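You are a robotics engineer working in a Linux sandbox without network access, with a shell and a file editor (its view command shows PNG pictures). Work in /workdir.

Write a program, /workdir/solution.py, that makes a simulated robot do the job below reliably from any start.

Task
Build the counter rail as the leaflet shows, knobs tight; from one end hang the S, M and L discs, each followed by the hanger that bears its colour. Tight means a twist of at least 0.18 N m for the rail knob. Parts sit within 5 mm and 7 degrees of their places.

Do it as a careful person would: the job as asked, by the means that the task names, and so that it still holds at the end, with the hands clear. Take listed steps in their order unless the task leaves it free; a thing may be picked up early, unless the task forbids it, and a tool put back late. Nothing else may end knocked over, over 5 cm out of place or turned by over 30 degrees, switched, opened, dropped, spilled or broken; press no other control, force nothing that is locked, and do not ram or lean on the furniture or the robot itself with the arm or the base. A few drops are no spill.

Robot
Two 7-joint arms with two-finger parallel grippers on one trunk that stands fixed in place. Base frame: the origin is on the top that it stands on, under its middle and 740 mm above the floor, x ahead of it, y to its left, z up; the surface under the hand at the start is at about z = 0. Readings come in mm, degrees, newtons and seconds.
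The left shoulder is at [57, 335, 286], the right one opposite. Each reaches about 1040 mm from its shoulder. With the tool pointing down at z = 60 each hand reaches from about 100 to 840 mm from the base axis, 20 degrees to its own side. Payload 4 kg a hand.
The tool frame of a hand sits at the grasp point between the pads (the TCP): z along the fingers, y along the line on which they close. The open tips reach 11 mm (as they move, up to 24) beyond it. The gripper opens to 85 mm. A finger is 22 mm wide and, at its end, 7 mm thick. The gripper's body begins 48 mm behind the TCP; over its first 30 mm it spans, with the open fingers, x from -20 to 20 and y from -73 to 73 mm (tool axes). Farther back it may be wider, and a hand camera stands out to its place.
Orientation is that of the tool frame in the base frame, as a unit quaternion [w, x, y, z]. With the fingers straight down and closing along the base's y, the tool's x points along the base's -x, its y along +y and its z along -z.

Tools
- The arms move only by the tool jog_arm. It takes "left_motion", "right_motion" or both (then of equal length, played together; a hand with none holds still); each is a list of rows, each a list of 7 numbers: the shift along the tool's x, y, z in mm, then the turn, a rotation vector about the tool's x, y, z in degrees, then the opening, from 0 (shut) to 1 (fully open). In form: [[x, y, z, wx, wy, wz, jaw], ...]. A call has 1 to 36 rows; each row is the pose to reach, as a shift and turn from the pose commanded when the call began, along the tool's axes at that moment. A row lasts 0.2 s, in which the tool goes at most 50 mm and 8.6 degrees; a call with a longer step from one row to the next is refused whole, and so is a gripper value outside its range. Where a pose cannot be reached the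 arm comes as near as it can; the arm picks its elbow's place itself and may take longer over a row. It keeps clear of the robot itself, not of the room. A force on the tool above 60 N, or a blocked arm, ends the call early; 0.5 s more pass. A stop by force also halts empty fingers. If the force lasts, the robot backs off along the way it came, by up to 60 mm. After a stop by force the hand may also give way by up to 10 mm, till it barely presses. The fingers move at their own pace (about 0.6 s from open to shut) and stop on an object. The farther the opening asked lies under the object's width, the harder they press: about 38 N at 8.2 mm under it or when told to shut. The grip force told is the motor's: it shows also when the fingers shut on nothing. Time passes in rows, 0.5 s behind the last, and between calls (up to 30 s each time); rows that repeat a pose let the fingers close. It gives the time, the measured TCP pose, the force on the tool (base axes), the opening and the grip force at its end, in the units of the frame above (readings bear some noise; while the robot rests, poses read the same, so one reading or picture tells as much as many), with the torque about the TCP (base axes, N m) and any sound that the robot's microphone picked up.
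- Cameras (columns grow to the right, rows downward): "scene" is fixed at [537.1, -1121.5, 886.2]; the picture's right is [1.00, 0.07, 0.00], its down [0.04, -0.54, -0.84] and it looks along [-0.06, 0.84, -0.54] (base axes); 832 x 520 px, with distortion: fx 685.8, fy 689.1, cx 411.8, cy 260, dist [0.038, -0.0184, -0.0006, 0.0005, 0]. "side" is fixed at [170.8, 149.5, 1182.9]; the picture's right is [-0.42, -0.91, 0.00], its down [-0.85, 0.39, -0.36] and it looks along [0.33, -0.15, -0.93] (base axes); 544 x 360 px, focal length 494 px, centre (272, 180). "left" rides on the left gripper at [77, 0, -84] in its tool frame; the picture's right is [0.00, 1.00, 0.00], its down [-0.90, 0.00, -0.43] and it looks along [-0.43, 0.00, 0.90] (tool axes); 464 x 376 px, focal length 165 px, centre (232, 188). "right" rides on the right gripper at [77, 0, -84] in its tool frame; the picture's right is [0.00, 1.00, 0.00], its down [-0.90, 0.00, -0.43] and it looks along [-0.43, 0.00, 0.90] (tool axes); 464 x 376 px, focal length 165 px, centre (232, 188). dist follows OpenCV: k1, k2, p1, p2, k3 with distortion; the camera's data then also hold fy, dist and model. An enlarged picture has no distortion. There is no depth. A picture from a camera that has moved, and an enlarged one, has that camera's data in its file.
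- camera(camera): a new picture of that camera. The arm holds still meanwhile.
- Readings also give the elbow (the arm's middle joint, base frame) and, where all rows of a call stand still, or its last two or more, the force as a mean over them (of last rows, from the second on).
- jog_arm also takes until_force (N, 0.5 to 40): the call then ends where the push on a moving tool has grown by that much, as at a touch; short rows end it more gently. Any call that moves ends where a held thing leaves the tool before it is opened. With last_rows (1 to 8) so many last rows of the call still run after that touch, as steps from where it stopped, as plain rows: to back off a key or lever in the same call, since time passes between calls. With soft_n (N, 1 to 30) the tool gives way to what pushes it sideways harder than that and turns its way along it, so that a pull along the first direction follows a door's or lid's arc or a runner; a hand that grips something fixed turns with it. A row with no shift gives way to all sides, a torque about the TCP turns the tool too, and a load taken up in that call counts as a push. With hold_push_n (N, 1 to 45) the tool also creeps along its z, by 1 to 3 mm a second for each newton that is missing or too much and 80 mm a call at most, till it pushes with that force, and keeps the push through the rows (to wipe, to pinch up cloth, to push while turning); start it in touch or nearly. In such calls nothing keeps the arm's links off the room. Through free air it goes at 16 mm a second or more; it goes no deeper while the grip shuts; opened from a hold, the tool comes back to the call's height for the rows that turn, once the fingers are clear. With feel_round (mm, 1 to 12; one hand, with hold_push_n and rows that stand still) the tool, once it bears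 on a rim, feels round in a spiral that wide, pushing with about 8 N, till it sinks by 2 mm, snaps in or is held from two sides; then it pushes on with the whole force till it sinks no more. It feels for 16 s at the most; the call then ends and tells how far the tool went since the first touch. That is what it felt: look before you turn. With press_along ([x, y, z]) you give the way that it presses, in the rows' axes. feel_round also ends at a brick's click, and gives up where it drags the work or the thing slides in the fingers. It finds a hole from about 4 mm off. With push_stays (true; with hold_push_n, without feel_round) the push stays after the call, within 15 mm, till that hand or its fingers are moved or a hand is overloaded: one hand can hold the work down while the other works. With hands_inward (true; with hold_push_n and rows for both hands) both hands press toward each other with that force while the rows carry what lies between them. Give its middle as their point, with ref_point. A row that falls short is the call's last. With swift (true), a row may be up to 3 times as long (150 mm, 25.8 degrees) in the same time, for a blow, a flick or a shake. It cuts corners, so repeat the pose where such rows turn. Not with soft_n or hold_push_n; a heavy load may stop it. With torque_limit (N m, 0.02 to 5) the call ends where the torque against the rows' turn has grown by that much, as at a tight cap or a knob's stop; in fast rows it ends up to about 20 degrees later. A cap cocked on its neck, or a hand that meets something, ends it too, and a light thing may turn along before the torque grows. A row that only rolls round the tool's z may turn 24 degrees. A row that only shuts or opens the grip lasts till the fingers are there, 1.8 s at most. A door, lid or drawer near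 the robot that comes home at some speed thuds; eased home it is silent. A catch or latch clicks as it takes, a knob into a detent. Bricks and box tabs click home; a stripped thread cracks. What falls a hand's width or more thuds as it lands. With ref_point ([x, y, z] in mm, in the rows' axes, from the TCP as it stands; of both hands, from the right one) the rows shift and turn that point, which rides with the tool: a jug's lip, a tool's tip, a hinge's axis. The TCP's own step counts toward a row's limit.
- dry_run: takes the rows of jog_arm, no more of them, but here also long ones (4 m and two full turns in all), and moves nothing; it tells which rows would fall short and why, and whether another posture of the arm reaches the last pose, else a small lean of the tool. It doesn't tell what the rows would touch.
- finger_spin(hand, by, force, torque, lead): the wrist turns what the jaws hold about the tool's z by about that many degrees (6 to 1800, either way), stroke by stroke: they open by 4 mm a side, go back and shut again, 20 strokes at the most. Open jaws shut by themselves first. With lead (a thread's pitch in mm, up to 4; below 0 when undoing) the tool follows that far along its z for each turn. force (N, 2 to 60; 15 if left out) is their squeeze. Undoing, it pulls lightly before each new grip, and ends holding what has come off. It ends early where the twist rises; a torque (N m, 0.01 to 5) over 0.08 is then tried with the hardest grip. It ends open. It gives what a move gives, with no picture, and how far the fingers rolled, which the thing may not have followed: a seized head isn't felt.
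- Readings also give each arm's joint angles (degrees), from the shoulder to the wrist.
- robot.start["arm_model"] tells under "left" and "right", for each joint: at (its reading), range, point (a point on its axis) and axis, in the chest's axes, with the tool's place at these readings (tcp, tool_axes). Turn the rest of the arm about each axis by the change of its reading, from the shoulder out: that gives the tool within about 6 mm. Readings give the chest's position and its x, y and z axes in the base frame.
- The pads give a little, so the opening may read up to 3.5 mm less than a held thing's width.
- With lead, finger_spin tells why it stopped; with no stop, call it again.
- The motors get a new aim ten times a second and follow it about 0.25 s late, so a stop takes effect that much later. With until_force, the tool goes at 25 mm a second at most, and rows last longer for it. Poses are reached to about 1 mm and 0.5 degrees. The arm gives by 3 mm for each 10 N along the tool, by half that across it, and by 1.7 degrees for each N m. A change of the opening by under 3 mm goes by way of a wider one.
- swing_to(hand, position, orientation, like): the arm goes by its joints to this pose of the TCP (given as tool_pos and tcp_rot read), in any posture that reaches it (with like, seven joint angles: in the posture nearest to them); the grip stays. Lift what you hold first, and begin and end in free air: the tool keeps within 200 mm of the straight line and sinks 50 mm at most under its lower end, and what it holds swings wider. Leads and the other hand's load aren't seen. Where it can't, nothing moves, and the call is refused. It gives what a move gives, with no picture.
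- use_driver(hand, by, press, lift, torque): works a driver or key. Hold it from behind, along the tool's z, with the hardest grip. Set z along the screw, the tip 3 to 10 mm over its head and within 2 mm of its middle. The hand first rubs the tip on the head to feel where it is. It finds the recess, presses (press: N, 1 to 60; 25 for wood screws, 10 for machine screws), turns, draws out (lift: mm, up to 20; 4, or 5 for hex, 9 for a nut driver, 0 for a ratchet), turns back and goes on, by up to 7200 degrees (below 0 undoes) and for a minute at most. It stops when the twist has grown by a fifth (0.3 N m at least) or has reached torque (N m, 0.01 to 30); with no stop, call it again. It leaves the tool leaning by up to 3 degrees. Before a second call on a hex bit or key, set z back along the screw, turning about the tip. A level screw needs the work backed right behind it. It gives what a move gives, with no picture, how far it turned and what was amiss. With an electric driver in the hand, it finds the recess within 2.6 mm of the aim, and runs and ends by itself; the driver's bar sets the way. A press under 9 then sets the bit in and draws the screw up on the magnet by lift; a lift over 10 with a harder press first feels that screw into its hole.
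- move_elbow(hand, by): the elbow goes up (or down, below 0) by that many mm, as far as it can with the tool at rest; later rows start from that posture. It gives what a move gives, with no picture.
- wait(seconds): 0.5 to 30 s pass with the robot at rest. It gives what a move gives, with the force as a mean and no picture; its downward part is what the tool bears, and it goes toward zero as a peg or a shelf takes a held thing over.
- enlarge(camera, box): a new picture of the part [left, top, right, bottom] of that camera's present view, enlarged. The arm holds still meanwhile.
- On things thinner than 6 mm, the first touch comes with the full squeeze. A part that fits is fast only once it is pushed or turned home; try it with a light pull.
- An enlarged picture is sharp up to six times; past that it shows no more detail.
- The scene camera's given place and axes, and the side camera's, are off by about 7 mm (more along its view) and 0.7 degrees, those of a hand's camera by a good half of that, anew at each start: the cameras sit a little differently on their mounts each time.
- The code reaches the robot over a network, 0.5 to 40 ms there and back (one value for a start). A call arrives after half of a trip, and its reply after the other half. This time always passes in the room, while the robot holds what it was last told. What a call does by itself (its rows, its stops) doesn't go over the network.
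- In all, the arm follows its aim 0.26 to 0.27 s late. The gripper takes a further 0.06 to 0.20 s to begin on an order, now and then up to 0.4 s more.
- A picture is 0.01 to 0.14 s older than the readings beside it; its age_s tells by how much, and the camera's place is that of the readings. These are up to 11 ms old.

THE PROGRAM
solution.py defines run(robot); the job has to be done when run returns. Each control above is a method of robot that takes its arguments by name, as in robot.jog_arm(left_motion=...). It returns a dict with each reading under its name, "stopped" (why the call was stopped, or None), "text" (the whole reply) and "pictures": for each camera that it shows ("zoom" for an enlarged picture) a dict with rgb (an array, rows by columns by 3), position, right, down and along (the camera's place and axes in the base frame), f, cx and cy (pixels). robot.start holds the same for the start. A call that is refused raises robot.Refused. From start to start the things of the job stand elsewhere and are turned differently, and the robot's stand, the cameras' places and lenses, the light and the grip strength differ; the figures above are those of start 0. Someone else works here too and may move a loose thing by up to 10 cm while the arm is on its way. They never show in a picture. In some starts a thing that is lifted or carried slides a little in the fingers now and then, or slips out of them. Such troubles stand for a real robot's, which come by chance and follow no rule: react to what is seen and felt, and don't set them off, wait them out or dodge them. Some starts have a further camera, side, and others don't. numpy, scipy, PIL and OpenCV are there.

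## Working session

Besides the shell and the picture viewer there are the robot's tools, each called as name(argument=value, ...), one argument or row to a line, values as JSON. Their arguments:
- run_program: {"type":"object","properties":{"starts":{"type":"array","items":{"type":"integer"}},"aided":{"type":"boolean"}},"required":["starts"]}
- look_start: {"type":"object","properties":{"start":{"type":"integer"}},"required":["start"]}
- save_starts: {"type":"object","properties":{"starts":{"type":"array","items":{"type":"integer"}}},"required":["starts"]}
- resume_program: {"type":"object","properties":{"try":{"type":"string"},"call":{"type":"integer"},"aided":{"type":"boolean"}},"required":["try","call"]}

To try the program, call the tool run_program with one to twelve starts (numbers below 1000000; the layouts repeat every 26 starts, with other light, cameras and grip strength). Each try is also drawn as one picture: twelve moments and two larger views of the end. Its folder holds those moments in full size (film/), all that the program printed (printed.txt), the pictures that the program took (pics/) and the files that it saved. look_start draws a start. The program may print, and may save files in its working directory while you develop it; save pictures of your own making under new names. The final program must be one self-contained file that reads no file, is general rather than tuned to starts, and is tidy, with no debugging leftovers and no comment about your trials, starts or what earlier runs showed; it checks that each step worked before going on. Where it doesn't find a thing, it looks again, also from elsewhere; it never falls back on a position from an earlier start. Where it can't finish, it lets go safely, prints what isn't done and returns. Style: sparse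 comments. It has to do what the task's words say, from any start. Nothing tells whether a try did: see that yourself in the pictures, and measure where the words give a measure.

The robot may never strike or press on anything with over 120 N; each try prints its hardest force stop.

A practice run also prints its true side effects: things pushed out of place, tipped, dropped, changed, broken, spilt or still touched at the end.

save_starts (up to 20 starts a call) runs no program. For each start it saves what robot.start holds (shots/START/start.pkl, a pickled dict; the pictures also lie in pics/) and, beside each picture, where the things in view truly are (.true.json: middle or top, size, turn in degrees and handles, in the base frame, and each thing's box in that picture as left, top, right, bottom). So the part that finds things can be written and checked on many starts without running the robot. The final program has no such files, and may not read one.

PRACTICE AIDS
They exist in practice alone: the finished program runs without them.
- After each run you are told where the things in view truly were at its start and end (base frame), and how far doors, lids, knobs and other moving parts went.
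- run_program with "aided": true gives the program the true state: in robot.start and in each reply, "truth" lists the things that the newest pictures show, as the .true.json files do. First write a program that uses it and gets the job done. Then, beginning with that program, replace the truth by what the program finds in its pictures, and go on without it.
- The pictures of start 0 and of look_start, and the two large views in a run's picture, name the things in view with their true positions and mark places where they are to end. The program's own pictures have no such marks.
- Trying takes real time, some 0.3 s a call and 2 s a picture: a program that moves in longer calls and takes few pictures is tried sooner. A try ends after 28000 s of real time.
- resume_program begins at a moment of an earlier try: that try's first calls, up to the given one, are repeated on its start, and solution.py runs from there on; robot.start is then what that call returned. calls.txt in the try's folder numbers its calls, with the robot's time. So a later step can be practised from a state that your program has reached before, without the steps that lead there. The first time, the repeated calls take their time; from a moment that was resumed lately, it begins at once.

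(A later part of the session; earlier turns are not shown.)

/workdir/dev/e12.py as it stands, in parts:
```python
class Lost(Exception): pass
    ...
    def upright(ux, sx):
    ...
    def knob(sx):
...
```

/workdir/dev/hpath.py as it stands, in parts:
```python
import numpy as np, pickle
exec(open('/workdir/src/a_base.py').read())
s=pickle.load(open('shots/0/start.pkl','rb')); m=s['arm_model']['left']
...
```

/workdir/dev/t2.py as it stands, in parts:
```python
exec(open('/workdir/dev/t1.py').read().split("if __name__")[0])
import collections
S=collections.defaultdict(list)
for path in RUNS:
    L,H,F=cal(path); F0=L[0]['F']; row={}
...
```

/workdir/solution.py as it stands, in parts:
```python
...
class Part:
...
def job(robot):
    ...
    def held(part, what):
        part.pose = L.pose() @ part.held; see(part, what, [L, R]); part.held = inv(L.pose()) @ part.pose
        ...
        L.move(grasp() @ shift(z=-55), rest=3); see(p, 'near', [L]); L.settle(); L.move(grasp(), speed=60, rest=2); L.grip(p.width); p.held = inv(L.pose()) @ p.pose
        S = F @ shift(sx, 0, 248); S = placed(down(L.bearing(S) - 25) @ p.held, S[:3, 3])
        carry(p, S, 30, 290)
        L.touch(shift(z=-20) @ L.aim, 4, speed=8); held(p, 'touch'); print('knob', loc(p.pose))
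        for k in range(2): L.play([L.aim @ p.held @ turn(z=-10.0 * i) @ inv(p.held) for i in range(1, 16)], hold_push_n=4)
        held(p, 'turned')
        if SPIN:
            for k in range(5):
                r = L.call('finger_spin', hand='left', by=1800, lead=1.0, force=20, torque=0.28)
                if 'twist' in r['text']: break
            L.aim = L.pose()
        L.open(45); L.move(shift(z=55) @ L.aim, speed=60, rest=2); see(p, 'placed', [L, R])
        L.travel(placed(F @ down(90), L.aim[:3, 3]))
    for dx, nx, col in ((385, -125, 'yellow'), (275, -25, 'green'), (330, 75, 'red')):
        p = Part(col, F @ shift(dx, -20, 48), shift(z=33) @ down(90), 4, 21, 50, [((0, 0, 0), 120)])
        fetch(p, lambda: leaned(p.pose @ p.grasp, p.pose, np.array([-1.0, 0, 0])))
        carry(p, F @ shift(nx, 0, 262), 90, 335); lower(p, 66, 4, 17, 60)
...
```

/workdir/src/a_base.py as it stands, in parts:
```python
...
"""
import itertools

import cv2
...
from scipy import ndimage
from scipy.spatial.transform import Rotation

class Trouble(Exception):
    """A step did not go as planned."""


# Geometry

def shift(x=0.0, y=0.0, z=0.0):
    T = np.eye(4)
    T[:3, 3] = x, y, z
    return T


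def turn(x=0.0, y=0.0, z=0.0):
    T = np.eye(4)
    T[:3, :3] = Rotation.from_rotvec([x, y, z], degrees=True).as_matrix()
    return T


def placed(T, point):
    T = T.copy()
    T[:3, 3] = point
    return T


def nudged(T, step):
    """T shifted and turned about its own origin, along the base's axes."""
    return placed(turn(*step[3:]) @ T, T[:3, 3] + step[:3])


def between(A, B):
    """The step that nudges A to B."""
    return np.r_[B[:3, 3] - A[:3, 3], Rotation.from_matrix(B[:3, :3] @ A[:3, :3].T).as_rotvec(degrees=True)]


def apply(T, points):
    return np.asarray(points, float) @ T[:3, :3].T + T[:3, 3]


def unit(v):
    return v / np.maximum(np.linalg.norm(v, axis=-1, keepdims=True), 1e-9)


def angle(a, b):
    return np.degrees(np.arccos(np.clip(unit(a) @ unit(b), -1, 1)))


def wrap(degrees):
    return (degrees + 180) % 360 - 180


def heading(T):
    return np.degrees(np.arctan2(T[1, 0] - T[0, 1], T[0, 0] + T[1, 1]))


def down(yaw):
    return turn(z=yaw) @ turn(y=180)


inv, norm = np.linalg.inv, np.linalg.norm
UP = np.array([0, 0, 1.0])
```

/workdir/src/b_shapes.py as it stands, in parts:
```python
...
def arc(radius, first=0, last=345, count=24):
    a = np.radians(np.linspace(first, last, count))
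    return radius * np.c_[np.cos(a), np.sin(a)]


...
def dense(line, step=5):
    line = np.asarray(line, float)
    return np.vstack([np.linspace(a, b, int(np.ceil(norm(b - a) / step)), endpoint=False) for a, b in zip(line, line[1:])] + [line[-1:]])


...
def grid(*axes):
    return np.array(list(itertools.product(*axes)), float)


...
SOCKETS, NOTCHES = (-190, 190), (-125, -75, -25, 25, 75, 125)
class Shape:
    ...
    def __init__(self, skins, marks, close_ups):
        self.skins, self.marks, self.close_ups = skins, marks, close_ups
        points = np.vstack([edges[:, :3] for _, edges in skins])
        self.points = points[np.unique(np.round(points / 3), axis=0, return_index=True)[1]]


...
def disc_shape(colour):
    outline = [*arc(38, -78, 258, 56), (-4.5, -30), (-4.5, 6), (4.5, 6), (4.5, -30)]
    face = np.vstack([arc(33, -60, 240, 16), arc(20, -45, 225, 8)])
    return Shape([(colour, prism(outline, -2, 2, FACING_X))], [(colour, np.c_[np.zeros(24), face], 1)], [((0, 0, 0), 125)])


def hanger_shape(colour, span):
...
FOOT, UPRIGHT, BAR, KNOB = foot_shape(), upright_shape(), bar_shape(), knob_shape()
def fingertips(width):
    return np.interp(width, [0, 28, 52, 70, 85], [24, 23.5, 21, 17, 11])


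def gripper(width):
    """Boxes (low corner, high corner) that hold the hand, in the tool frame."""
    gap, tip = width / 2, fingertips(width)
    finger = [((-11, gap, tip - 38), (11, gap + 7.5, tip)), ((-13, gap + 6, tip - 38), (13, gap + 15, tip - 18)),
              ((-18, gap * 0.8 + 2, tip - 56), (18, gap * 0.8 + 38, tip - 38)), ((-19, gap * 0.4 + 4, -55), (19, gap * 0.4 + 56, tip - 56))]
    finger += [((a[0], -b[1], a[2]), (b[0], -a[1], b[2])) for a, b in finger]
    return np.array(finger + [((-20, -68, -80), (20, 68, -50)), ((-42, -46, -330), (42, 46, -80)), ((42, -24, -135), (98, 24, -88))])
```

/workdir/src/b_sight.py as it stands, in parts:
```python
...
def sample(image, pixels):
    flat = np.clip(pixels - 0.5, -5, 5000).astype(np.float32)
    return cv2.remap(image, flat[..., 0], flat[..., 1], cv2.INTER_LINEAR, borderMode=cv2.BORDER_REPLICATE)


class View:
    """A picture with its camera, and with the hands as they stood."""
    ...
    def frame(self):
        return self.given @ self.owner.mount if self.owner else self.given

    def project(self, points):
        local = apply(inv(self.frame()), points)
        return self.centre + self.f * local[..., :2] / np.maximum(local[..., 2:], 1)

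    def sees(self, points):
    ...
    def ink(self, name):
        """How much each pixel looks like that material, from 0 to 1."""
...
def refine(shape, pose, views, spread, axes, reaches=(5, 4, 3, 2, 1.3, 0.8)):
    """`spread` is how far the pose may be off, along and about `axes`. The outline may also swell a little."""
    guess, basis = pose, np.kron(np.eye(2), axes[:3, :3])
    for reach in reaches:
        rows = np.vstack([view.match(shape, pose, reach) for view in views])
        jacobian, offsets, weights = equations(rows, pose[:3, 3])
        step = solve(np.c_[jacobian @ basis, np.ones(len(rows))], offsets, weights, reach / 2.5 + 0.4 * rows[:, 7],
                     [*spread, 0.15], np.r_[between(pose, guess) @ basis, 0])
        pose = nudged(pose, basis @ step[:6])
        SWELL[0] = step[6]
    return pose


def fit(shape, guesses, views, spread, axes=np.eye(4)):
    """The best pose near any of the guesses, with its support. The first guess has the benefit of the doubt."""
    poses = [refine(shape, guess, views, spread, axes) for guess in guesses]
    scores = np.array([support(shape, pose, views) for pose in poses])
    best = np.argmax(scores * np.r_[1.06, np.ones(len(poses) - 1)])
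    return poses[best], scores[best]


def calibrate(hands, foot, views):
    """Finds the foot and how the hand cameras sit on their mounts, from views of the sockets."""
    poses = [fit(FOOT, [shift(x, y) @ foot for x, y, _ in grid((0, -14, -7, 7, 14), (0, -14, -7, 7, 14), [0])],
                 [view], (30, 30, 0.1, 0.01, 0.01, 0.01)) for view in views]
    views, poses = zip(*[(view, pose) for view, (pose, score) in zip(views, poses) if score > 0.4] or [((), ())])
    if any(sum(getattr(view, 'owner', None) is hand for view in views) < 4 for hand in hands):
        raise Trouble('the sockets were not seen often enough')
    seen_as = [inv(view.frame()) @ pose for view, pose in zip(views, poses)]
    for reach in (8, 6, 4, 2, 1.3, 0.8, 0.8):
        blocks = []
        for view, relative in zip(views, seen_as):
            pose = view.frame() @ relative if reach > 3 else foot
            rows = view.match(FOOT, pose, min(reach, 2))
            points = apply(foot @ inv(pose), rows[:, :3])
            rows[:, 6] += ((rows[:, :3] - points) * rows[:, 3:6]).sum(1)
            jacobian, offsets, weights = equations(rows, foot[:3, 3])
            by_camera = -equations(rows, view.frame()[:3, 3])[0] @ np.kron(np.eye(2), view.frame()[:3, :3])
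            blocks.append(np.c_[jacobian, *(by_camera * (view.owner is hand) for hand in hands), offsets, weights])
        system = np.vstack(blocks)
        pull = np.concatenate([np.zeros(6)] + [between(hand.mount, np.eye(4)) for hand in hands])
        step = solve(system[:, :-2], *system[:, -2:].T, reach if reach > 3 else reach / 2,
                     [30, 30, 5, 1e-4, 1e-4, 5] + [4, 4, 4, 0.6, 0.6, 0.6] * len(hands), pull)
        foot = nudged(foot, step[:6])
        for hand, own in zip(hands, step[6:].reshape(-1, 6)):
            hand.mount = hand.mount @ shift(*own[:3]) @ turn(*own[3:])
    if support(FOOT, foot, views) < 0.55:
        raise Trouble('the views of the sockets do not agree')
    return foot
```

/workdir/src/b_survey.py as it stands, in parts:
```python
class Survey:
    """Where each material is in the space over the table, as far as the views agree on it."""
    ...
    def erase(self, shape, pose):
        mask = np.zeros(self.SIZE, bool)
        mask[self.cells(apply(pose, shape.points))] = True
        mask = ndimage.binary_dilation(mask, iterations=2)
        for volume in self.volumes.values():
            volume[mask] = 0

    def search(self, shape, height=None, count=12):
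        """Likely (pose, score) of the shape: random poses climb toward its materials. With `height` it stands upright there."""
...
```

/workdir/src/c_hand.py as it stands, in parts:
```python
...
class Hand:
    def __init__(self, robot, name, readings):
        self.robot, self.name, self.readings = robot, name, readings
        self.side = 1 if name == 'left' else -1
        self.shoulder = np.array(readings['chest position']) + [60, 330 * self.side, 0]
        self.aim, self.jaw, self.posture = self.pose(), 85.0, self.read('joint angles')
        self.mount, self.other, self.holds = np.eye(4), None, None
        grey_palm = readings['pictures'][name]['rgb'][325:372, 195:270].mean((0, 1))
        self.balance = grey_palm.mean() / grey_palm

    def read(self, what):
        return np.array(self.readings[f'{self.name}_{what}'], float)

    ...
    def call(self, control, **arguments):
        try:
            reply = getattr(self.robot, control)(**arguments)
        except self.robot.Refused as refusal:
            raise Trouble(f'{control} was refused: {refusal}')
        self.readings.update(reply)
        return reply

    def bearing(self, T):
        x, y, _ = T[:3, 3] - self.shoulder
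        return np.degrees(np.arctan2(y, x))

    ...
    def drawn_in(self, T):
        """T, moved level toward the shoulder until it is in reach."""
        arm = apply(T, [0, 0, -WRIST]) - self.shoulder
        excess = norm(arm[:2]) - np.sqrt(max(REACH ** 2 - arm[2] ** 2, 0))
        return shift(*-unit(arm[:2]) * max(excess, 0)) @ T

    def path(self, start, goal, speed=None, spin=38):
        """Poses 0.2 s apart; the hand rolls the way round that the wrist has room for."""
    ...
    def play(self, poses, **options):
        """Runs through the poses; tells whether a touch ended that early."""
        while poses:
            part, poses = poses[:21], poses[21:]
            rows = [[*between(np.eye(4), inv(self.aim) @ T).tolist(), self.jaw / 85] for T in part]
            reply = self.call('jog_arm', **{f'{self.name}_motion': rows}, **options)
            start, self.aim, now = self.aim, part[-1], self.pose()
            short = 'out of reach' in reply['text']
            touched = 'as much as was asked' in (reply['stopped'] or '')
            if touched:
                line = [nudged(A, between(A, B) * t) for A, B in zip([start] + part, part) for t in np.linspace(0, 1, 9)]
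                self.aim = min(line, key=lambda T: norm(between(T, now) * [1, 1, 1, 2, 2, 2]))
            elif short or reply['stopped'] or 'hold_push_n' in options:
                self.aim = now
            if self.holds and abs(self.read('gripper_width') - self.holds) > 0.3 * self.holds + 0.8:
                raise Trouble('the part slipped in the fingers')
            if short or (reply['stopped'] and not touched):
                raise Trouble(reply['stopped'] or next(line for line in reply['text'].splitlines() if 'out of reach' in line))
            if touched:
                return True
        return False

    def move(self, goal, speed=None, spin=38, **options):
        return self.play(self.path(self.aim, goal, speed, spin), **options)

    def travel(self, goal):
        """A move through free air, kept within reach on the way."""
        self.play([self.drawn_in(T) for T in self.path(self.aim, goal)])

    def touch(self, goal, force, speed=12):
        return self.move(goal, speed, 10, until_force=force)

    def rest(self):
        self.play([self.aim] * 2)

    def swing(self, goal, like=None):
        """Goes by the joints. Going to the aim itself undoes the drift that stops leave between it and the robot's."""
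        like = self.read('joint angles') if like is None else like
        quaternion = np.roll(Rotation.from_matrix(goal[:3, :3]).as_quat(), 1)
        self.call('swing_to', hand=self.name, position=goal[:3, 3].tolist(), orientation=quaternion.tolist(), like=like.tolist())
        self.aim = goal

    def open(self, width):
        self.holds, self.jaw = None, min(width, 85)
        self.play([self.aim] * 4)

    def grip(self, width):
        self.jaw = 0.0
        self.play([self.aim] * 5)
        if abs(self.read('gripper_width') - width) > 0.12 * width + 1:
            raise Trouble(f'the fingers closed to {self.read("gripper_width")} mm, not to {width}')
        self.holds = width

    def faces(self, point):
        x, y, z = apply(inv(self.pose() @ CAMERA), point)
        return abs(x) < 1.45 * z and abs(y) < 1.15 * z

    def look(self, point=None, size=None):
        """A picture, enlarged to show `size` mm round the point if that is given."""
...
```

View /workdir/pics/m.png

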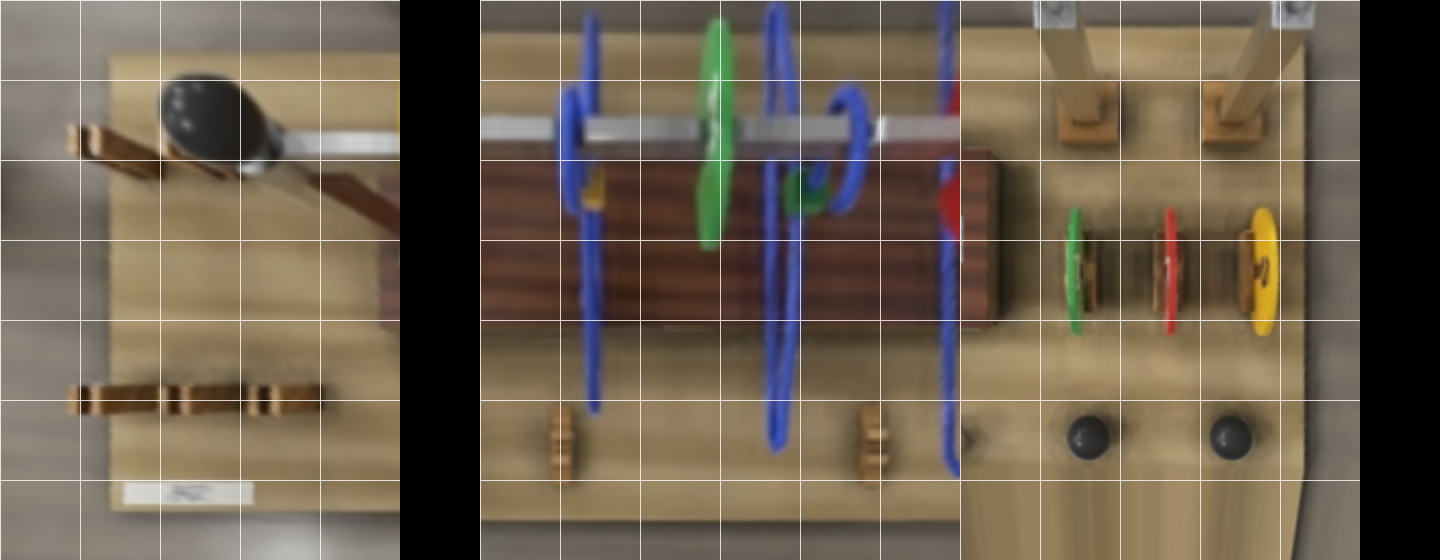

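```bash
cd /workdir && cat > src/d_parts.py <<'EOF'


# Parts

Grasp = collections.namedtuple('Grasp', 'tool width gap cost')


def pinches(frame, width, room, depth, leans=(0,), cost=0):
    """Grasps that close along the frame's y and come in along its z, leaned about y; the tips pass its origin by `depth`."""
    return [Grasp(frame @ turn(y=lean) @ turn(z=flip) @ shift(z=depth - fingertips(width)), width, min(width + room, 85), cost + abs(lean))
            for lean in leans for flip in (0, 180)]


def block(low, high, step=7):
    return grid(*[np.linspace(a, b, int((b - a) / step) + 2) for a, b in zip(low, high)])


class Part:
    """`grasps` serve for mounting, `spare` only for picking up. Heights are above the table: `stowed` in the kit,
    `seated` on the rail. `turns` are the yaws that look alike."""
    turns, spare, holder, sure = (0, 180), [], np.zeros((0, 3)), 0.3

    def __init__(self, name, station):
        self.name, self.station = name, station
        self.pose = self.hand = self.held = self.grasp = None

    def approach(self):
        """The way to the seat, as poses relative to it."""
        return [shift(z=self.entry)]


class Upright(Part):
    shape, turns, sure = UPRIGHT, (0, 90, 180, 270), 0.45
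    stowed, seated, lift, entry, push, play = 191, 195, 40, 38, 10, 3
    holder = block((-18, -18, -180), (18, 18, -155))
    grasps = (pinches(shift(z=-15) @ down(0), 16, 26, 14.5) + pinches(shift(z=-30) @ down(0), 16, 20, 8, (15, 30), 10)
              + pinches(shift(z=-45) @ down(0), 16, 20, -1, (45, 55), 10))


class Bar(Part):
    shape, sure = BAR, 0.45
    stowed, seated, lift, entry, push, play = 29, 205, 36, 38, 4, 3
    holder = np.vstack([block((x - 7, -24, -18), (x + 7, 24, -4)) for x in (-97, 97)])
    grasps = sum((pinches(shift(x) @ down(0), 8, 26, depth, (0, -20, 20), x + 10.5 - depth) for x in (0, 35) for depth in (10.5, 7, 3)), [])


class Knob(Part):
    shape, turns = KNOB, range(0, 360, 20)
    stowed, seated, lift, entry, push, play = 25, 229, 30, 19, 4, 8.5
    grasps = pinches(down(0), 27.6, 20, 9)
    spare = pinches(down(0), 27.6, 20, 8, (8, 16, 24, 32, 40))


class Disc(Part):
    stowed, seated, lift, entry, push, play = 48, 202, 50, 60, 4, 8
    holder = block((-10, -26, -37), (10, 26, -15))
    grasps = sum((pinches(turn(x=a) @ shift(z=23) @ down(90), 4, 17, 13.5, cost=abs(a)) for a in (0, 6, 12, 20, 30, 40)), [])

    def __init__(self, colour):
        super().__init__(f'{colour} disc', None)
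        self.colour, self.shape = colour, disc_shape(colour)


class Hanger(Part):
    turns = (0,)
    stowed, seated, lift, entry, push, play = 138.5, 191.5, 70, 13.5, 3, 3
    holder = np.vstack([block((-11, y - 8, -127), (11, y + 8, -75)) for y in (-80, 80)])
    grasps = pinches(shift(0, 22.6, 7) @ turn(x=-26) @ down(90), 6, 15, 13.5, (0, -15, 15))

    def __init__(self, colour, span, station):
        super().__init__(f'{colour} hanger', station)
        self.shape = hanger_shape(colour, span)

    def approach(self):
        """The hanger's arm dives under the bar, then the hook swings over it."""
        way = ((45, 208, 0), (90, 203, 20), (92, 170, 35), (52, 126, 38), (19, 82, 35), (3.8, 54.5, 30), (-1, 32.3, 25), (0, 17.5, 12), (0, self.entry, 0))
        return [shift(0, y, z) @ turn(x=tilt) for y, z, tilt in way]


LETTERS = {'S': [(6.5, 28), (0, 31), (-7.5, 26), (-4, 22.5), (4, 21), (7.5, 17), (0, 12), (-7.5, 15)],
           'M': [(-8, 12), (-8, 31), (0, 18.5), (8, 31), (8, 12)], 'L': [(-6.5, 31), (-6.5, 12.3), (8, 12.3)]}


def letter_merits(disc, views):
    """For each letter, how much its strokes stand out from the disc's colour."""
    merits = dict.fromkeys(LETTERS, 0)
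    for view in views:
        eye = unit(apply(inv(disc.pose), view.frame()[:3, 3]))
        for letter, strokes in LETTERS.items():
            points = [apply(disc.pose, np.c_[np.full(len(p), 2), p] * [np.sign(eye[0]), np.sign(eye[0]), 1])
                      for p in (grid(range(-12, 13, 2), range(12, 34, 2)), dense(strokes, 1))]
            if view.sees(points[0]).all():
                face, stroke = (sample(view.ink(disc.colour), view.project(p[None])).mean() for p in points)
                merits[letter] += abs(eye[0]) * face * (face - stroke)
    return merits


# Room

BOARD, FOOT_TOP = 11, 41
FOOT_BLOCK = block((-220, -55, FOOT_TOP - 14), (220, 55, FOOT_TOP), 14)
LEAFLET = np.array([(x, 140 + z / 2, z) for x, z in grid(range(-290, 291, 20), range(0, 271, 15))])


class Room:
    """What a hand has to keep clear of."""

    def __init__(self, foot, points):
        self.to_foot, self.points, self.tree = inv(foot), points, cKDTree(points)

    def ground(self, points):
        x, y, _ = apply(self.to_foot, points).T
        return np.where((abs(x) < 220) & (abs(y) < 55), FOOT_TOP, BOARD * ((abs(x) < 420) & (abs(y + 20) < 160))) - self.to_foot[2, 3]

    def free(self, tool, jaw, margin, load=None):
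        boxes = gripper(jaw)
        near = apply(inv(tool), self.points[self.tree.query_ball_point(apply(tool, [0, 0, -150]), 200 + margin)])[:, None]
        lowest = apply(tool, corners(boxes))
        if ((near > boxes[:, 0] - margin) & (near < boxes[:, 1] + margin)).all(2).any():
            return False
        if load is not None:
            lowest = np.vstack([lowest, apply(tool, load)])
            if np.isfinite(self.tree.query(apply(tool, load), distance_upper_bound=margin)[0]).any():
                return False
        return (lowest[:, 2] - self.ground(lowest)).min() >= margin
EOF
cat >> src/b_shapes.py <<'EOF'


def corners(boxes):
    return boxes[:, list(itertools.product((0, 1), repeat=3)), range(3)].reshape(-1, 3)
EOF
python - <<'EOF'
s=open('/workdir/src/a_base.py').read()
s=s.replace("import itertools\n","import collections\nimport itertools\n").replace("from scipy.spatial.transform","from scipy.spatial import cKDTree\nfrom scipy.spatial.transform")
s=s.replace('''    """A step did not go as planned."""
''','''    """A step did not go as planned."""


class Missing(Trouble):
    """A part is not where it was thought to be."""
''')
open('/workdir/src/a_base.py','w').write(s)
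s=open('/workdir/src/b_shapes.py').read()
s=s.replace("points = np.vstack([edges[:, :3] for _, edges in skins])","points = np.vstack([edges[:, :3] for _, edges in skins] + [marks[0][1]])")
open('/workdir/src/b_shapes.py','w').write(s)
s=open('/workdir/src/b_sight.py').read()
s=s.replace("def calibrate(",'''def scattered(pose, spread, count, axes=np.eye(4)):
    """The pose, and guesses strewn round it."""
    steps = np.random.default_rng(0).normal(size=(count, 6)) * spread @ np.kron(np.eye(2), axes[:3, :3].T)
    return [pose] + [nudged(pose, step) for step in steps]


def calibrate(''').replace("        SWELL[0] = step[6]\n","")
open('/workdir/src/b_sight.py','w').write(s)
EOF
cat > src/e_job.py <<'EOF'


# The job

RIGHT_STANDS = [shift(-200, -60, 320) @ down(60), shift(-200, -40, 320) @ turn(x=-20) @ down(170), shift(-160, -60, 320) @ down(260)]
POST = shift(-330, -340, 400) @ turn(z=25) @ turn(y=-60) @ down(180)
LEFT_STANDS = [shift(x, y, 345) @ down(90) for x, y in ((360, 60), (200, -30), (0, 80), (-180, -30), (-360, 40))]
LEFT_SLANTS = [shift(-100, 0, 320) @ turn(y=-22) @ down(20), shift(60, 0, 320) @ turn(x=-22) @ down(190)]
INKS = ('blue', 'green', 'red', 'yellow', 'dark', 'metal', 'plumb')
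HOVER = 70


class Job:
    def __init__(self, robot):
        self.readings = dict(robot.start)
        self.hands = self.left, self.right = [Hand(robot, name, self.readings) for name in ('left', 'right')]
        self.left.other, self.right.other = self.right, self.left
        self.uprights, self.knobs = ([kind(f'{side} {kind.__name__.lower()}', x) for side, x in zip(('first', 'second'), SOCKETS)] for kind in (Upright, Knob))
        self.bar = Bar('bar', 0)
        self.discs = [Disc(colour) for colour in ('yellow', 'green', 'red')]
        self.parts = [*self.uprights, self.bar, *self.knobs, *self.discs]
        self.foot, self.fixtures, self.tight = None, None, set()

    # Finding things

    def find_foot(self):
        """Finds the foot and calibrates the hand cameras on it; gives the views of the kit taken on the way."""
        owners = {hand.name: hand for hand in self.hands}
        views = [View(picture, self.hands, owners.get(name)) for name, picture in self.readings['pictures'].items()]
        for hand in self.hands:
            hand.travel(placed(hand.aim, [*hand.aim[:2, 3], 345]))
        for attempt in range(3):
            foot = Survey(views, shift(550) @ turn(z=90), ['wood']).search(FOOT, 0)[0][0]
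            foot = foot @ turn(z=180 * (foot[:2, 1] @ foot[:2, 3] > 0))
            sockets, kit = [], []
            for hand, stand in [(self.right, T) for T in RIGHT_STANDS + [POST]] + [(self.left, T) for T in LEFT_STANDS + LEFT_SLANTS]:
                hand.travel(foot @ shift(y=-15 * attempt) @ stand)
                hand.rest()
                kit += self.overview(hand)
                if abs(stand[0, 3]) < 350:
                    sockets += [hand.look(apply(foot, point), size + 30 * attempt) for point, size in FOOT.close_ups]
            try:
                self.foot = calibrate(self.hands, foot, sockets)
                return kit
            except Trouble:
                views += kit
                self.left.travel(foot @ LEFT_STANDS[0])
        raise Trouble('the foot was not found')

    def overview(self, hand):
        return [hand.look(), hand.look(apply(hand.pose(), [0, 0, 320]), 520)]

    def seek(self, survey, part, height=None):
        """Sets the part's pose to its best match in the survey, and tells whether that is good enough."""
        views, spread = survey.views[1::2], (6, 6, 6, 6, 6, 10) if height is None else (6, 6, 2, 2, 2, 10)
        yaws = (0, 30, 60) if isinstance(part, Upright) else (0, 180) if isinstance(part, Hanger) else (0,)
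        trials = [(*fit(part.shape, [guess @ turn(z=yaw) for yaw in yaws], views, spread), merit) for guess, merit in survey.search(part.shape, height)]
        trials = sorted(trials, key=lambda trial: -trial[1] ** 2 * trial[2])[:3]
        trials = [(*fit(part.shape, scattered(pose, np.array(spread) / 1.5, 5), views, spread), merit) for pose, _, merit in trials]
        pose, score, _ = max(trials, key=lambda trial: trial[1] ** 2 * trial[2])
        note('seek', part, pose, score)
        if score > part.sure - 0.03:
            part.pose = pose
            survey.erase(part.shape, pose)
        return part.pose is not None

    def find_kit(self):
        views = self.find_foot()
        self.fixtures = apply(self.foot, np.vstack([FOOT_BLOCK, LEAFLET]))
        survey = Survey(views, self.foot, INKS)
        survey.erase(FOOT, self.foot)
        for part in [self.bar, *self.uprights, *self.knobs, *self.discs]:
            self.seek(survey, part, part.stowed)
        if any(disc.pose is None for disc in self.discs):
            self.resurvey()
        views += [self.right.look(disc.pose[:3, 3], 125) for disc in self.discs]
        merits = {disc: letter_merits(disc, views) for disc in self.discs}
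        order = max(itertools.permutations(self.discs), key=lambda discs: sum(merits[disc][letter] for disc, letter in zip(discs, 'SML')))
        note('letters', [(disc.name, merits[disc]) for disc in order])
        hangers = [Hanger(disc.colour, span, x) for disc, span, x in zip(order, (107, 122, 137), NOTCHES[1::2])]
        for disc, hanger, x in zip(order, hangers, NOTCHES[::2]):
            disc.station = x
            self.seek(survey, hanger, hanger.stowed)
        self.parts[-3:] = [*order, *hangers]
        for pair in (self.uprights, self.knobs):
            if all(part.pose is not None for part in pair):
                pair[0].pose, pair[1].pose = sorted((part.pose for part in pair), key=lambda T: (inv(self.foot) @ T)[0, 3])
        self.fixtures = np.vstack([self.fixtures] + [apply(part.pose, part.holder) for part in self.parts if part.pose is not None])

    def resurvey(self):
        """Looks over the whole table again, and seeks each part that is not where it was."""
        views = self.overview(self.right)
        for stand in LEFT_STANDS + LEFT_SLANTS:
            self.go(self.left, self.foot @ stand)
            self.left.rest()
            views += self.overview(self.left)
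        survey = Survey(views, self.foot, INKS)
        survey.erase(FOOT, self.foot)
        for part in self.parts:
            if part.pose is not None:
                pose, score = fit(part.shape, [part.pose], views[1::2], (2, 2, 2, 2, 2, 2))
                note('still', part, pose, score)
                if score > part.sure - 0.05:
                    survey.erase(part.shape, part.pose)
                else:
                    part.pose = None
        for part in self.parts:
            if part.pose is None:
                self.seek(survey, part)

    def close_views(self, part, hands=None):
        spots = [(apply(part.pose, point), size) for point, size in part.shape.close_ups]
        return [hand.look(point, size) for hand in hands or self.hands for point, size in spots if hand.faces(point)]

    def spot(self, part, spread=(4, 4, 1.5, 3, 3, 5), hands=None, count=5):
        """Measures a part that lies free; gives how far it is from where it was thought to be."""
        views = self.close_views(part, hands)
        pose, score = fit(part.shape, scattered(part.pose, spread, count), views, spread) if views else (None, 0)
        note('spot', part, pose, score, views)
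        if score < part.sure:
            part.pose = None
            raise Missing(f'the {part.name} is not where it was')
        moved, part.pose = norm(pose[:3, 3] - part.pose[:3, 3]), pose
        return moved

    def feel(self, part):
        """Measures how the part sits in the fingers, where it may have slid or swung."""
        hand = part.hand
        hand.rest()
        tool, spread = hand.pose(), (4, 0.7, 4, 0.7, 5, 1)
        part.pose = tool @ part.held
        views = self.close_views(part)
        slides = [shift(z=-fall) @ part.pose for fall in (7, 14, 22, 30)]
        slides = [T - np.outer([*tool[:3, 1], 0], [0, 0, 0, tool[:3, 1] @ (T - part.pose)[:3, 3]]) for T in slides]
        swings = [tool @ turn(y=swing) @ inv(tool) @ T for T in (part.pose, slides[0]) for swing in (-16, -7, 7, 16)]
        pose, score = fit(part.shape, [part.pose] + slides + swings, views, spread, tool)
        note('feel', part, pose, score, views)
        if score < part.sure:
            raise Missing(f'the {part.name} is not seen in the hand')
        part.pose, part.held, hand.holds = pose, inv(tool) @ pose, float(hand.read('gripper_width'))

    # Moving about

    def room(self, hand, without=None):
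        other = apply(hand.other.aim, np.vstack([block(*box, 14) for box in gripper(hand.other.jaw)]))
        parts = [apply(part.pose, part.shape.points) for part in self.parts if part is not without and part.pose is not None]
        return Room(self.foot, np.vstack([self.fixtures, other] + parts))

    def go(self, hand, goal, jaw=None):
        """Takes the hand to the goal by the lowest clear way: out, up, across and in."""
        part = next((part for part in self.parts if part.hand is hand), None)
        room, load = self.room(hand, part), apply(part.held, part.shape.points[::2]) if part else None
        width = hand.holds or max(hand.jaw, jaw or 0)

        def clear(start, end, margin):
            return all(room.free(hand.drawn_in(T), width, margin, load) for T in hand.path(start, end, 100, 50))

        def way_out(T):
            asides = [T, T @ shift(z=-110)] + [shift(*self.foot[:3, :2] @ step) @ T for step in (*arc(90, -90, 225, 8), *arc(200, -90, 225, 8))]
            return next((aside for aside in asides if hand.strain(aside) < np.inf and clear(T, aside, 3) and clear(aside, shift(z=260) @ aside, 3)), T)

        first, last = way_out(hand.aim), way_out(goal)
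        for height in np.arange(max(first[2, 3], last[2, 3]), 560, 15):
            above = [placed(T, [*T[:2, 3], height]) for T in (first, last)]
            if clear(*above, 30 if part else 22):
                break
        else:
            raise Trouble('there is no clear way')
        for T in (first, *above, last, goal):
            if T is above[1] and jaw:
                hand.jaw = jaw
            if norm(between(hand.aim, hand.drawn_in(T))) > 0.5:
                hand.travel(T)

    def seat(self, part):
        """Where the part belongs, given how the parts under it stand."""
        x, y, yaw = part.station, 0, 0
        tops = [(inv(self.foot) @ upright.pose)[:2, 3] for upright in self.uprights if upright.pose is not None]
        if part is self.bar:
            (x, y), yaw = np.mean(tops, 0), np.degrees(np.arctan2(*(tops[1] - tops[0])[::-1]))
        elif isinstance(part, Knob):
            x, y = tops[self.knobs.index(part)]
        elif not isinstance(part, Upright):
            bar = inv(self.foot) @ self.bar.pose
            yaw = wrap(2 * heading(bar)) / 2
            x, y, _ = apply(placed(turn(z=yaw), bar[:3, 3]), [x, 0, 0])
        return self.foot @ shift(x, y, part.seated) @ turn(z=yaw)

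    def in_place(self, part):
        if part.pose is None or part.hand:
            return False
        seat = self.foot @ shift(part.station, 0, part.seated)
        errors = [between(seat @ turn(z=yaw), part.pose) for yaw in part.turns]
        askew = min(norm(error[3:]) for error in errors)
        return norm(errors[0][:3]) < 4 and (part in self.tight if isinstance(part, Knob) else askew < 5)

    def best_seat(self, part, held, room):
        """Of the seats that look alike, the one that suits the left arm best with the part held so, and its strain."""
        def strain(seat):
            tools = [seat @ T @ inv(held) for T in (*part.approach()[-5:], shift(z=part.play))]
            total = max(self.left.strain(tool) for tool in tools)
            return total if total < np.inf and room.free(tools[-1], part.grasps[0].width + 10, 1) else np.inf

        return min(((seat, strain(seat)) for seat in (self.seat(part) @ turn(z=yaw) for yaw in part.turns)), key=lambda pair: pair[1])

    # Picking up

    def can_take(self, hand, pose, grasp, room):
        tool = pose @ grasp.tool
        return room.free(tool, grasp.width + 3, -0.5) and all(room.free(tool @ shift(z=-back), grasp.gap, min(back / 8 - 0.5, 3)) for back in (0, 20, 45, HOVER))

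    def choose(self, part):
        """The best (hand, pose, grasp) for picking the part up."""
        options = []
        for hand, grasps, extra in ((self.left, part.grasps, 0), (self.left, part.spare, 200)):
            for pose, grasp in itertools.product([part.pose @ turn(z=yaw) for yaw in part.turns], grasps):
                tool = pose @ grasp.tool
                if tool[2, 2] < -0.45:
                    strain = max(hand.strain(tool), hand.strain(tool @ shift(z=-HOVER)))
                    options.append((extra + grasp.cost + strain + 0.3 * angle(tool[:3, 2], -UP), hand, pose, grasp, not extra))
        rooms, around = {hand: self.room(hand) for hand in self.hands}, self.room(self.left, part)
        for cost, hand, pose, grasp, direct in sorted(options, key=lambda option: option[0]):
            if cost < np.inf and self.can_take(hand, pose, grasp, rooms[hand]):
                if not direct or self.best_seat(part, inv(grasp.tool), around)[1] < np.inf:
                    return hand, pose, grasp
        raise Trouble(f'the {part.name} cannot be reached')

    def pick(self, part):
        for _ in range(5):
            hand, part.pose, grasp = self.choose(part)
            note('choose', part, part.pose @ grasp.tool, grasp.cost)
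            self.go(hand, part.pose @ grasp.tool @ shift(z=-HOVER), grasp.gap)
            hand.rest()
            if self.spot(part) > 5:
                continue
            tool = part.pose @ grasp.tool
            hand.swing(hand.drawn_in(tool @ shift(z=-HOVER)))
            if hand.touch(tool, 8, speed=25):
                if norm(hand.aim[:3, 3] - tool[:3, 3]) > 4:
                    raise Trouble('the fingers met something')
                hand.move(hand.aim @ shift(z=-1))
            if self.spot(part, (1.5, 1.5, 0.3, 0.5, 0.5, 1), [hand], 2) < 2.5:
                break
            hand.move(hand.aim @ shift(z=-HOVER), speed=60)
        else:
            raise Trouble(f'the {part.name} does not keep still')
        hand.grip(grasp.width)
        part.hand, part.grasp, part.held = hand, grasp, inv(hand.pose()) @ part.pose
        part.held[1, 3] = inv(grasp.tool)[1, 3]
        if hand.touch(hand.drawn_in(shift(z=part.lift) @ hand.aim), 12, speed=25):
            raise Trouble(f'the {part.name} is caught')

    def release(self, part, room=14):
        hand, part.hand = part.hand, None
        part.pose = hand.pose() @ part.held
        hand.open(hand.read('gripper_width') + room)
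        hand.move(hand.drawn_in(hand.aim @ shift(z=-HOVER)), speed=60)
        hand.rest()

    def put_down(self, part):
        """Sets the part on a free place of the board, near to where it is and well within reach."""
        hand, room = part.hand, self.room(part.hand, part)
        level = placed(part.pose, [0, 0, 0])
        load, bottom = apply(part.held, part.shape.points), apply(level, part.shape.points)[:, 2].min()
        spots = apply(self.foot, grid(range(-360, 361, 20), range(-120, 101, 20), [BOARD - bottom]))
        for spot in sorted(spots, key=lambda spot: norm(spot - part.pose[:3, 3])):
            tool = placed(level, spot) @ inv(part.held)
            upright_reach = hand.strain(placed(down(hand.bearing(tool) + 180), spot + [0, 0, HOVER + 35])) < np.inf
            if upright_reach and hand.strain(tool) < np.inf and room.tree.query(spot)[0] > 45 and all(room.free(shift(z=up) @ tool, hand.holds + 20, 3, load) for up in (5, 40, 100, 160)):
                self.go(hand, shift(z=30) @ tool)
                hand.touch(shift(z=-6) @ tool, 3, speed=20)
                return self.release(part, 20)
        raise Trouble('there is no free place')

    # Mounting

    def lower(self, part, seat):
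        """Lowers the part into its seat by feel, and tries a little to the side where it sticks."""
        hand, rng = self.left, np.random.default_rng(1)
        for attempt, aside in enumerate([(0, 0)] * 2 + [*arc(1.5, 0, 300, 6), *arc(2.8, 30, 330, 6)]):
            twist = rng.choice([-0.3, 0, 0.3]) * (attempt > 1)
            target = seat @ shift(*aside) @ turn(z=twist) @ inv(part.held)
            hand.move(placed(target, [*target[:2, 3], hand.aim[2, 3]]))
            hand.touch(shift(z=-5) @ target, part.push)
            gap = hand.pose()[2, 3] - target[2, 3]
            note('lower', part, hand.pose() @ part.held, attempt, gap)
            if gap < part.play:
                return
            hand.move(shift(z=7) @ hand.aim, speed=25)
            hand.swing(hand.aim)
            if attempt % 4 == 0:
                self.feel(part)
        raise Trouble(f'the {part.name} does not go in')

    def tighten(self, knob):
        hand = self.left
        for _ in range(2):
            hand.play([hand.aim @ turn(z=10.0 * k) for k in range(1, 16)], hold_push_n=4)
        knob.held = inv(hand.pose()) @ placed(hand.pose() @ knob.held, [*self.seat(knob)[:2, 3], (hand.pose() @ knob.held)[2, 3]])
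        for _ in range(6):
            reply = hand.call('finger_spin', hand=hand.name, by=1800, lead=1.0, force=20, torque=0.28)
            hand.aim, hand.holds = hand.pose(), None
            note('spin', knob, hand.aim @ knob.held, reply['text'][:300])
            if 'rose to the torque asked for' in reply['text']:
                self.tight.add(knob)
                return
        raise Trouble(f'the {knob.name} does not get tight')

    def mount(self, part):
        hand = self.left
        seat, strain = self.best_seat(part, part.held, self.room(hand, part))
        if isinstance(part, Knob):
            if angle(inv(part.held)[:3, 2], -UP) > 5:
                return self.put_down(part)
            part.held = placed(turn(y=180), part.held[:3, 3])
            seat = placed(turn(z=hand.bearing(seat) - 25), seat[:3, 3])
        elif strain == np.inf:
            return self.put_down(part)
        way = [seat @ T for T in part.approach()]
        self.go(hand, way[0] @ inv(part.held))
        if len(way) > 1:
            self.feel(part)
        for pose in way[1:-4]:
            hand.move(pose @ inv(part.held), speed=90, spin=20)
        hand.swing(hand.aim)
        self.feel(part)
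        if isinstance(part, Knob):
            part.held = placed(turn(y=180), part.held[:3, 3])
        for pose in way[-4:]:
            if hand.touch(pose @ inv(part.held), 5, speed=20):
                note('touched', part, hand.pose() @ part.held)
        self.lower(part, seat)
        if isinstance(part, Knob):
            self.tighten(part)
        self.release(part)
        self.spot(part, (2, 2, 4, 3, 3, 4))

    def recover(self, part, trouble):
        """Leaves the hands in a state from which the part can be tried again."""
        for hand in self.hands:
            width = float(hand.read('gripper_width'))
            if part.hand is hand and width > 2 and not isinstance(trouble, Missing):
                hand.holds = width
                continue
            if part.hand is hand:
                part.hand = part.pose = None
            if hand is self.left:
                hand.open(width + 16)
                hand.touch(hand.drawn_in(hand.aim @ shift(z=-HOVER)), 15, speed=25)

    def advance(self, part):
        """One try at the part, from whatever state it is in."""
        if any(other.pose is None for other in self.parts[:self.parts.index(part) + 1]):
            return self.resurvey()
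        if not part.hand:
            self.pick(part)
        self.feel(part)
        self.mount(part)

    def build(self):
        self.find_kit()
        tries = collections.Counter()
        while True:
            part = next((part for part in self.parts if not self.in_place(part)), None)
            if part is None:
                break
            tries[part] += 1
            if tries[part] > 8:
                raise Trouble(f'the {part.name} could not be mounted')
            try:
                self.advance(part)
            except Trouble as trouble:
                print(f'{part.name}: {trouble}')
                self.recover(part, trouble)
        self.go(self.left, self.foot @ LEFT_STANDS[2])


def run(robot):
    job = Job(robot)
    try:
        job.build()
    except Trouble as trouble:
        print(f'Stopped, as {trouble}. Not done:', ', '.join(part.name for part in job.parts if not job.in_place(part)))
EOF
cat > dev/trace.py <<'EOF'


import pickle, traceback, time
np.set_printoptions(suppress=True, precision=1, linewidth=220)
LOG, JOB = [], []
_init, _view, _run = Job.__init__, View.__init__, run
def __init(self, robot): _init(self, robot); JOB.append(self)
def __view(self, picture, hands, owner=None):
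    _view(self, picture, hands, owner); self.n = len(LOG)
    LOG.append(dict(pic=picture, hand=owner and owner.name, tools={h.name: (h.pose(), float(h.read('gripper_width'))) for h in hands}, t=hands[0].readings['t'], truth=hands[0].readings.get('truth')))
Job.__init__, View.__init__ = __init, __view
NOTES = []
def note(what, part, *rest):
    job = JOB[0]; out = []
    for r in rest:
        if isinstance(r, np.ndarray) and r.shape == (4, 4): out.append(between(np.eye(4), inv(job.foot) @ r))
        elif isinstance(r, list): out.append(f'pics {r[0].n}-{r[-1].n}' if r else 'no pics')
        elif isinstance(r, (float, np.floating)): out.append(f'{r:.2f}')
        else: out.append(r)
    NOTES.append((what, getattr(part, 'name', None), [[v.n for v in r] if isinstance(r, list) else r for r in rest], len(LOG)))
    print(f"{job.readings['t']:6.0f} {what:7s}", getattr(part, 'name', part), *out)
def run(robot):
    try: _run(robot)
    except Exception: print(traceback.format_exc())
    finally:
        job = JOB[0]
        pickle.dump(dict(log=LOG, notes=NOTES, foot=job.foot, mounts={h.name: (h.mount, h.balance) for h in job.hands}), open('log.pkl', 'wb'))
        print('END', job.readings['t'], [p.name for p in job.parts if not job.in_place(p)], '\n' * 2500)
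EOF
cat > mk.sh <<'EOF'
cd /workdir; cat src/a_base.py src/b_shapes.py src/b_sight.py src/b_survey.py src/c_hand.py src/d_parts.py src/e_job.py "$@" > solution.py; python -c "import ast;exec(open('solution.py').read())" && wc -l solution.py
EOF
sh mk.sh dev/trace.py
```

```text
1161 solution.py
```

```bash
cd /workdir && python - <<'EOF'
s=open('src/e_job.py').read()
s=s.replace("tool, spread = hand.pose(), (4, 0.7, 4, 0.7, 5, 1)","tool, spread = hand.pose(), (4, 0.7, 4, 0.7, 5 if part.swings else 0.1, 1)")
s=s.replace("for swing in (-16, -7, 7, 16)]","for swing in part.swings]")
s=s.replace("hand.play([hand.aim @ turn(z=10.0 * k) for k in range(1, 16)], hold_push_n=4)","hand.play([hand.aim @ knob.held @ turn(z=-10 * k) @ inv(knob.held) for k in range(1, 16)], hold_push_n=4)")
open('src/e_job.py','w').write(s)
s=open('src/d_parts.py').read()
s=s.replace("    turns, spare, holder, sure = (0, 180), [], np.zeros((0, 3)), 0.3","    turns, swings, spare, holder, sure = (0, 180), (-16, -7, 7, 16), [], np.zeros((0, 3)), 0.3")
s=s.replace("shape, turns = KNOB, range(0, 360, 20)","shape, turns, swings = KNOB, range(0, 360, 20), ()")
open('src/d_parts.py','w').write(s)
EOF
sh mk.sh dev/trace.py
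```

```text
1161 solution.py
```

run_program(
  starts=[2,8,11],
  aided=true,
)

```text
start 2: the program ran to its end; ended at 1043 s after 601 calls; force stops 0; side effects: none; picture: runs/021_start2/film.png
truly, at the start (base frame, mm): rail upright middle [629.0, 290.0, 117.0], turned 45.0 degrees; rail upright middle [693.0, 354.0, 117.0], turned 45.0 degrees; notched bar middle [580.0, -57.0, 29.0], turned 45.0 degrees; yellow size disc middle [774.0, 293.0, 48.0], turned 45.0 degrees; small child hanger middle [266.0, -215.0, 86.0], turned 45.0 degrees; green size disc middle [697.0, 216.0, 48.0], turned 45.0 degrees; medium child hanger middle [227.0, -254.0, 86.0], turned 45.0 degrees; red size disc middle [735.0, 255.0, 48.0], turned 45.0 degrees; large child hanger middle [304.0, -176.0, 86.0], turned 45.0 degrees; rail knob middle [774.0, 145.0, 25.0], turned 45.0 degrees; rail knob middle [838.0, 209.0, 25.0], turned 45.0 degrees; rail foot middle [488.0, 35.0, 26.0], turned 45.0 degrees; rail board middle [502.0, 21.0, 32.0], turned 45.0 degrees
truly, at the end (base frame, mm): rail upright middle [354.0, -99.0, 121.0], turned 45.0 degrees; rail upright middle [622.0, 170.0, 121.0], turned -47.0 degrees; notched bar middle [488.0, 36.0, 205.0], turned 45.0 degrees; yellow size disc middle [400.0, -53.0, 202.0], turned 45.0 degrees; small child hanger middle [434.0, -16.0, 139.0], turned 45.0 degrees; green size disc middle [471.0, 18.0, 202.0], turned 45.0 degrees; medium child hanger middle [504.0, 55.0, 139.0], turned 45.0 degrees; red size disc middle [542.0, 89.0, 202.0], turned 45.0 degrees; large child hanger middle [303.0, -184.0, 84.0], turned 45.0 degrees; rail knob middle [354.0, -99.0, 229.0], turned 138.0 degrees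; rail knob middle [622.0, 170.0, 229.0], turned -169.0 degrees; rail foot middle [488.0, 35.0, 26.0], turned 45.0 degrees; rail board middle [502.0, 21.0, 32.0], turned 45.0 degrees; rail leaflet middle [263.0, 213.0, 133.0], turned 43.0 degrees

start 8: the program ran to its end; ended at 958 s after 533 calls; force stops 0; side effects: none; picture: runs/021_start8/film.png
truly, at the start (base frame, mm): rail upright middle [629.0, 290.0, 117.0], turned 45.0 degrees; rail upright middle [693.0, 354.0, 117.0], turned 45.0 degrees; notched bar middle [580.0, -57.0, 29.0], turned 45.0 degrees; yellow size disc middle [774.0, 293.0, 48.0], turned 45.0 degrees; small child hanger middle [266.0, -215.0, 86.0], turned 45.0 degrees; green size disc middle [697.0, 216.0, 48.0], turned 45.0 degrees; medium child hanger middle [227.0, -254.0, 86.0], turned 45.0 degrees; red size disc middle [735.0, 255.0, 48.0], turned 45.0 degrees; large child hanger middle [304.0, -176.0, 86.0], turned 45.0 degrees; rail knob middle [774.0, 145.0, 25.0], turned 45.0 degrees; rail knob middle [838.0, 209.0, 25.0], turned 45.0 degrees; rail foot middle [488.0, 35.0, 26.0], turned 45.0 degrees; rail board middle [502.0, 21.0, 32.0], turned 45.0 degrees
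truly, at the end (base frame, mm): rail upright middle [353.0, -99.0, 121.0], turned 44.0 degrees; rail upright middle [622.0, 170.0, 121.0], turned 43.0 degrees; notched bar middle [488.0, 35.0, 205.0], turned 45.0 degrees; yellow size disc middle [399.0, -53.0, 202.0], turned 45.0 degrees; small child hanger middle [436.0, -19.0, 139.0], turned 45.0 degrees; green size disc middle [470.0, 18.0, 202.0], turned 45.0 degrees; medium child hanger middle [506.0, 53.0, 139.0], turned 45.0 degrees; red size disc middle [542.0, 89.0, 202.0], turned 45.0 degrees; large child hanger middle [577.0, 123.0, 139.0], turned 45.0 degrees; rail knob middle [353.0, -99.0, 229.0], turned 123.0 degrees; rail knob middle [622.0, 170.0, 229.0], turned -178.0 degrees; rail foot middle [488.0, 35.0, 26.0], turned 45.0 degrees; rail leaflet middle [274.0, 226.0, 133.0], turned 39.0 degrees; rail board middle [502.0, 21.0, 32.0], turned 45.0 degrees

start 11: the program ran to its end; ended at 908 s after 462 calls; force stops 0; side effects: none; picture: runs/021_start11/film.png
truly, at the start (base frame, mm): rail upright middle [594.0, 255.0, 117.0], turned 45.0 degrees; rail upright middle [658.0, 318.0, 117.0], turned 45.0 degrees; notched bar middle [544.0, -92.0, 29.0], turned 45.0 degrees; yellow size disc middle [739.0, 258.0, 48.0], turned 45.0 degrees; small child hanger middle [230.0, -251.0, 86.0], turned 45.0 degrees; green size disc middle [661.0, 180.0, 48.0], turned 45.0 degrees; medium child hanger middle [191.0, -289.0, 86.0], turned 45.0 degrees; red size disc middle [700.0, 219.0, 48.0], turned 45.0 degrees; large child hanger middle [269.0, -212.0, 86.0], turned 45.0 degrees; rail knob middle [739.0, 110.0, 25.0], turned 45.0 degrees; rail knob middle [803.0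, 173.0, 25.0], turned 45.0 degrees; rail foot middle [453.0, 0.0, 26.0], turned 45.0 degrees; rail board middle [467.0, -14.0, 32.0], turned 45.0 degrees; rail leaflet middle [288.0, 245.0, 133.0], turned 41.0 degrees
truly, at the end (base frame, mm): rail upright middle [318.0, -135.0, 121.0], turned 44.0 degrees; rail upright middle [587.0, 135.0, 121.0], turned 43.0 degrees; notched bar middle [452.0, 0.0, 205.0], turned 45.0 degrees; yellow size disc middle [364.0, -89.0, 202.0], turned 45.0 degrees; small child hanger middle [397.0, -51.0, 139.0], turned 45.0 degrees; green size disc middle [434.0, -18.0, 202.0], turned 45.0 degrees; medium child hanger middle [192.0, -289.0, 86.0], turned 45.0 degrees; red size disc middle [505.0, 52.0, 202.0], turned 45.0 degrees; large child hanger middle [270.0, -211.0, 86.0], turned 45.0 degrees; rail knob middle [318.0, -135.0, 229.0], turned 133.0 degrees; rail knob middle [587.0, 135.0, 229.0], turned -177.0 degrees
```

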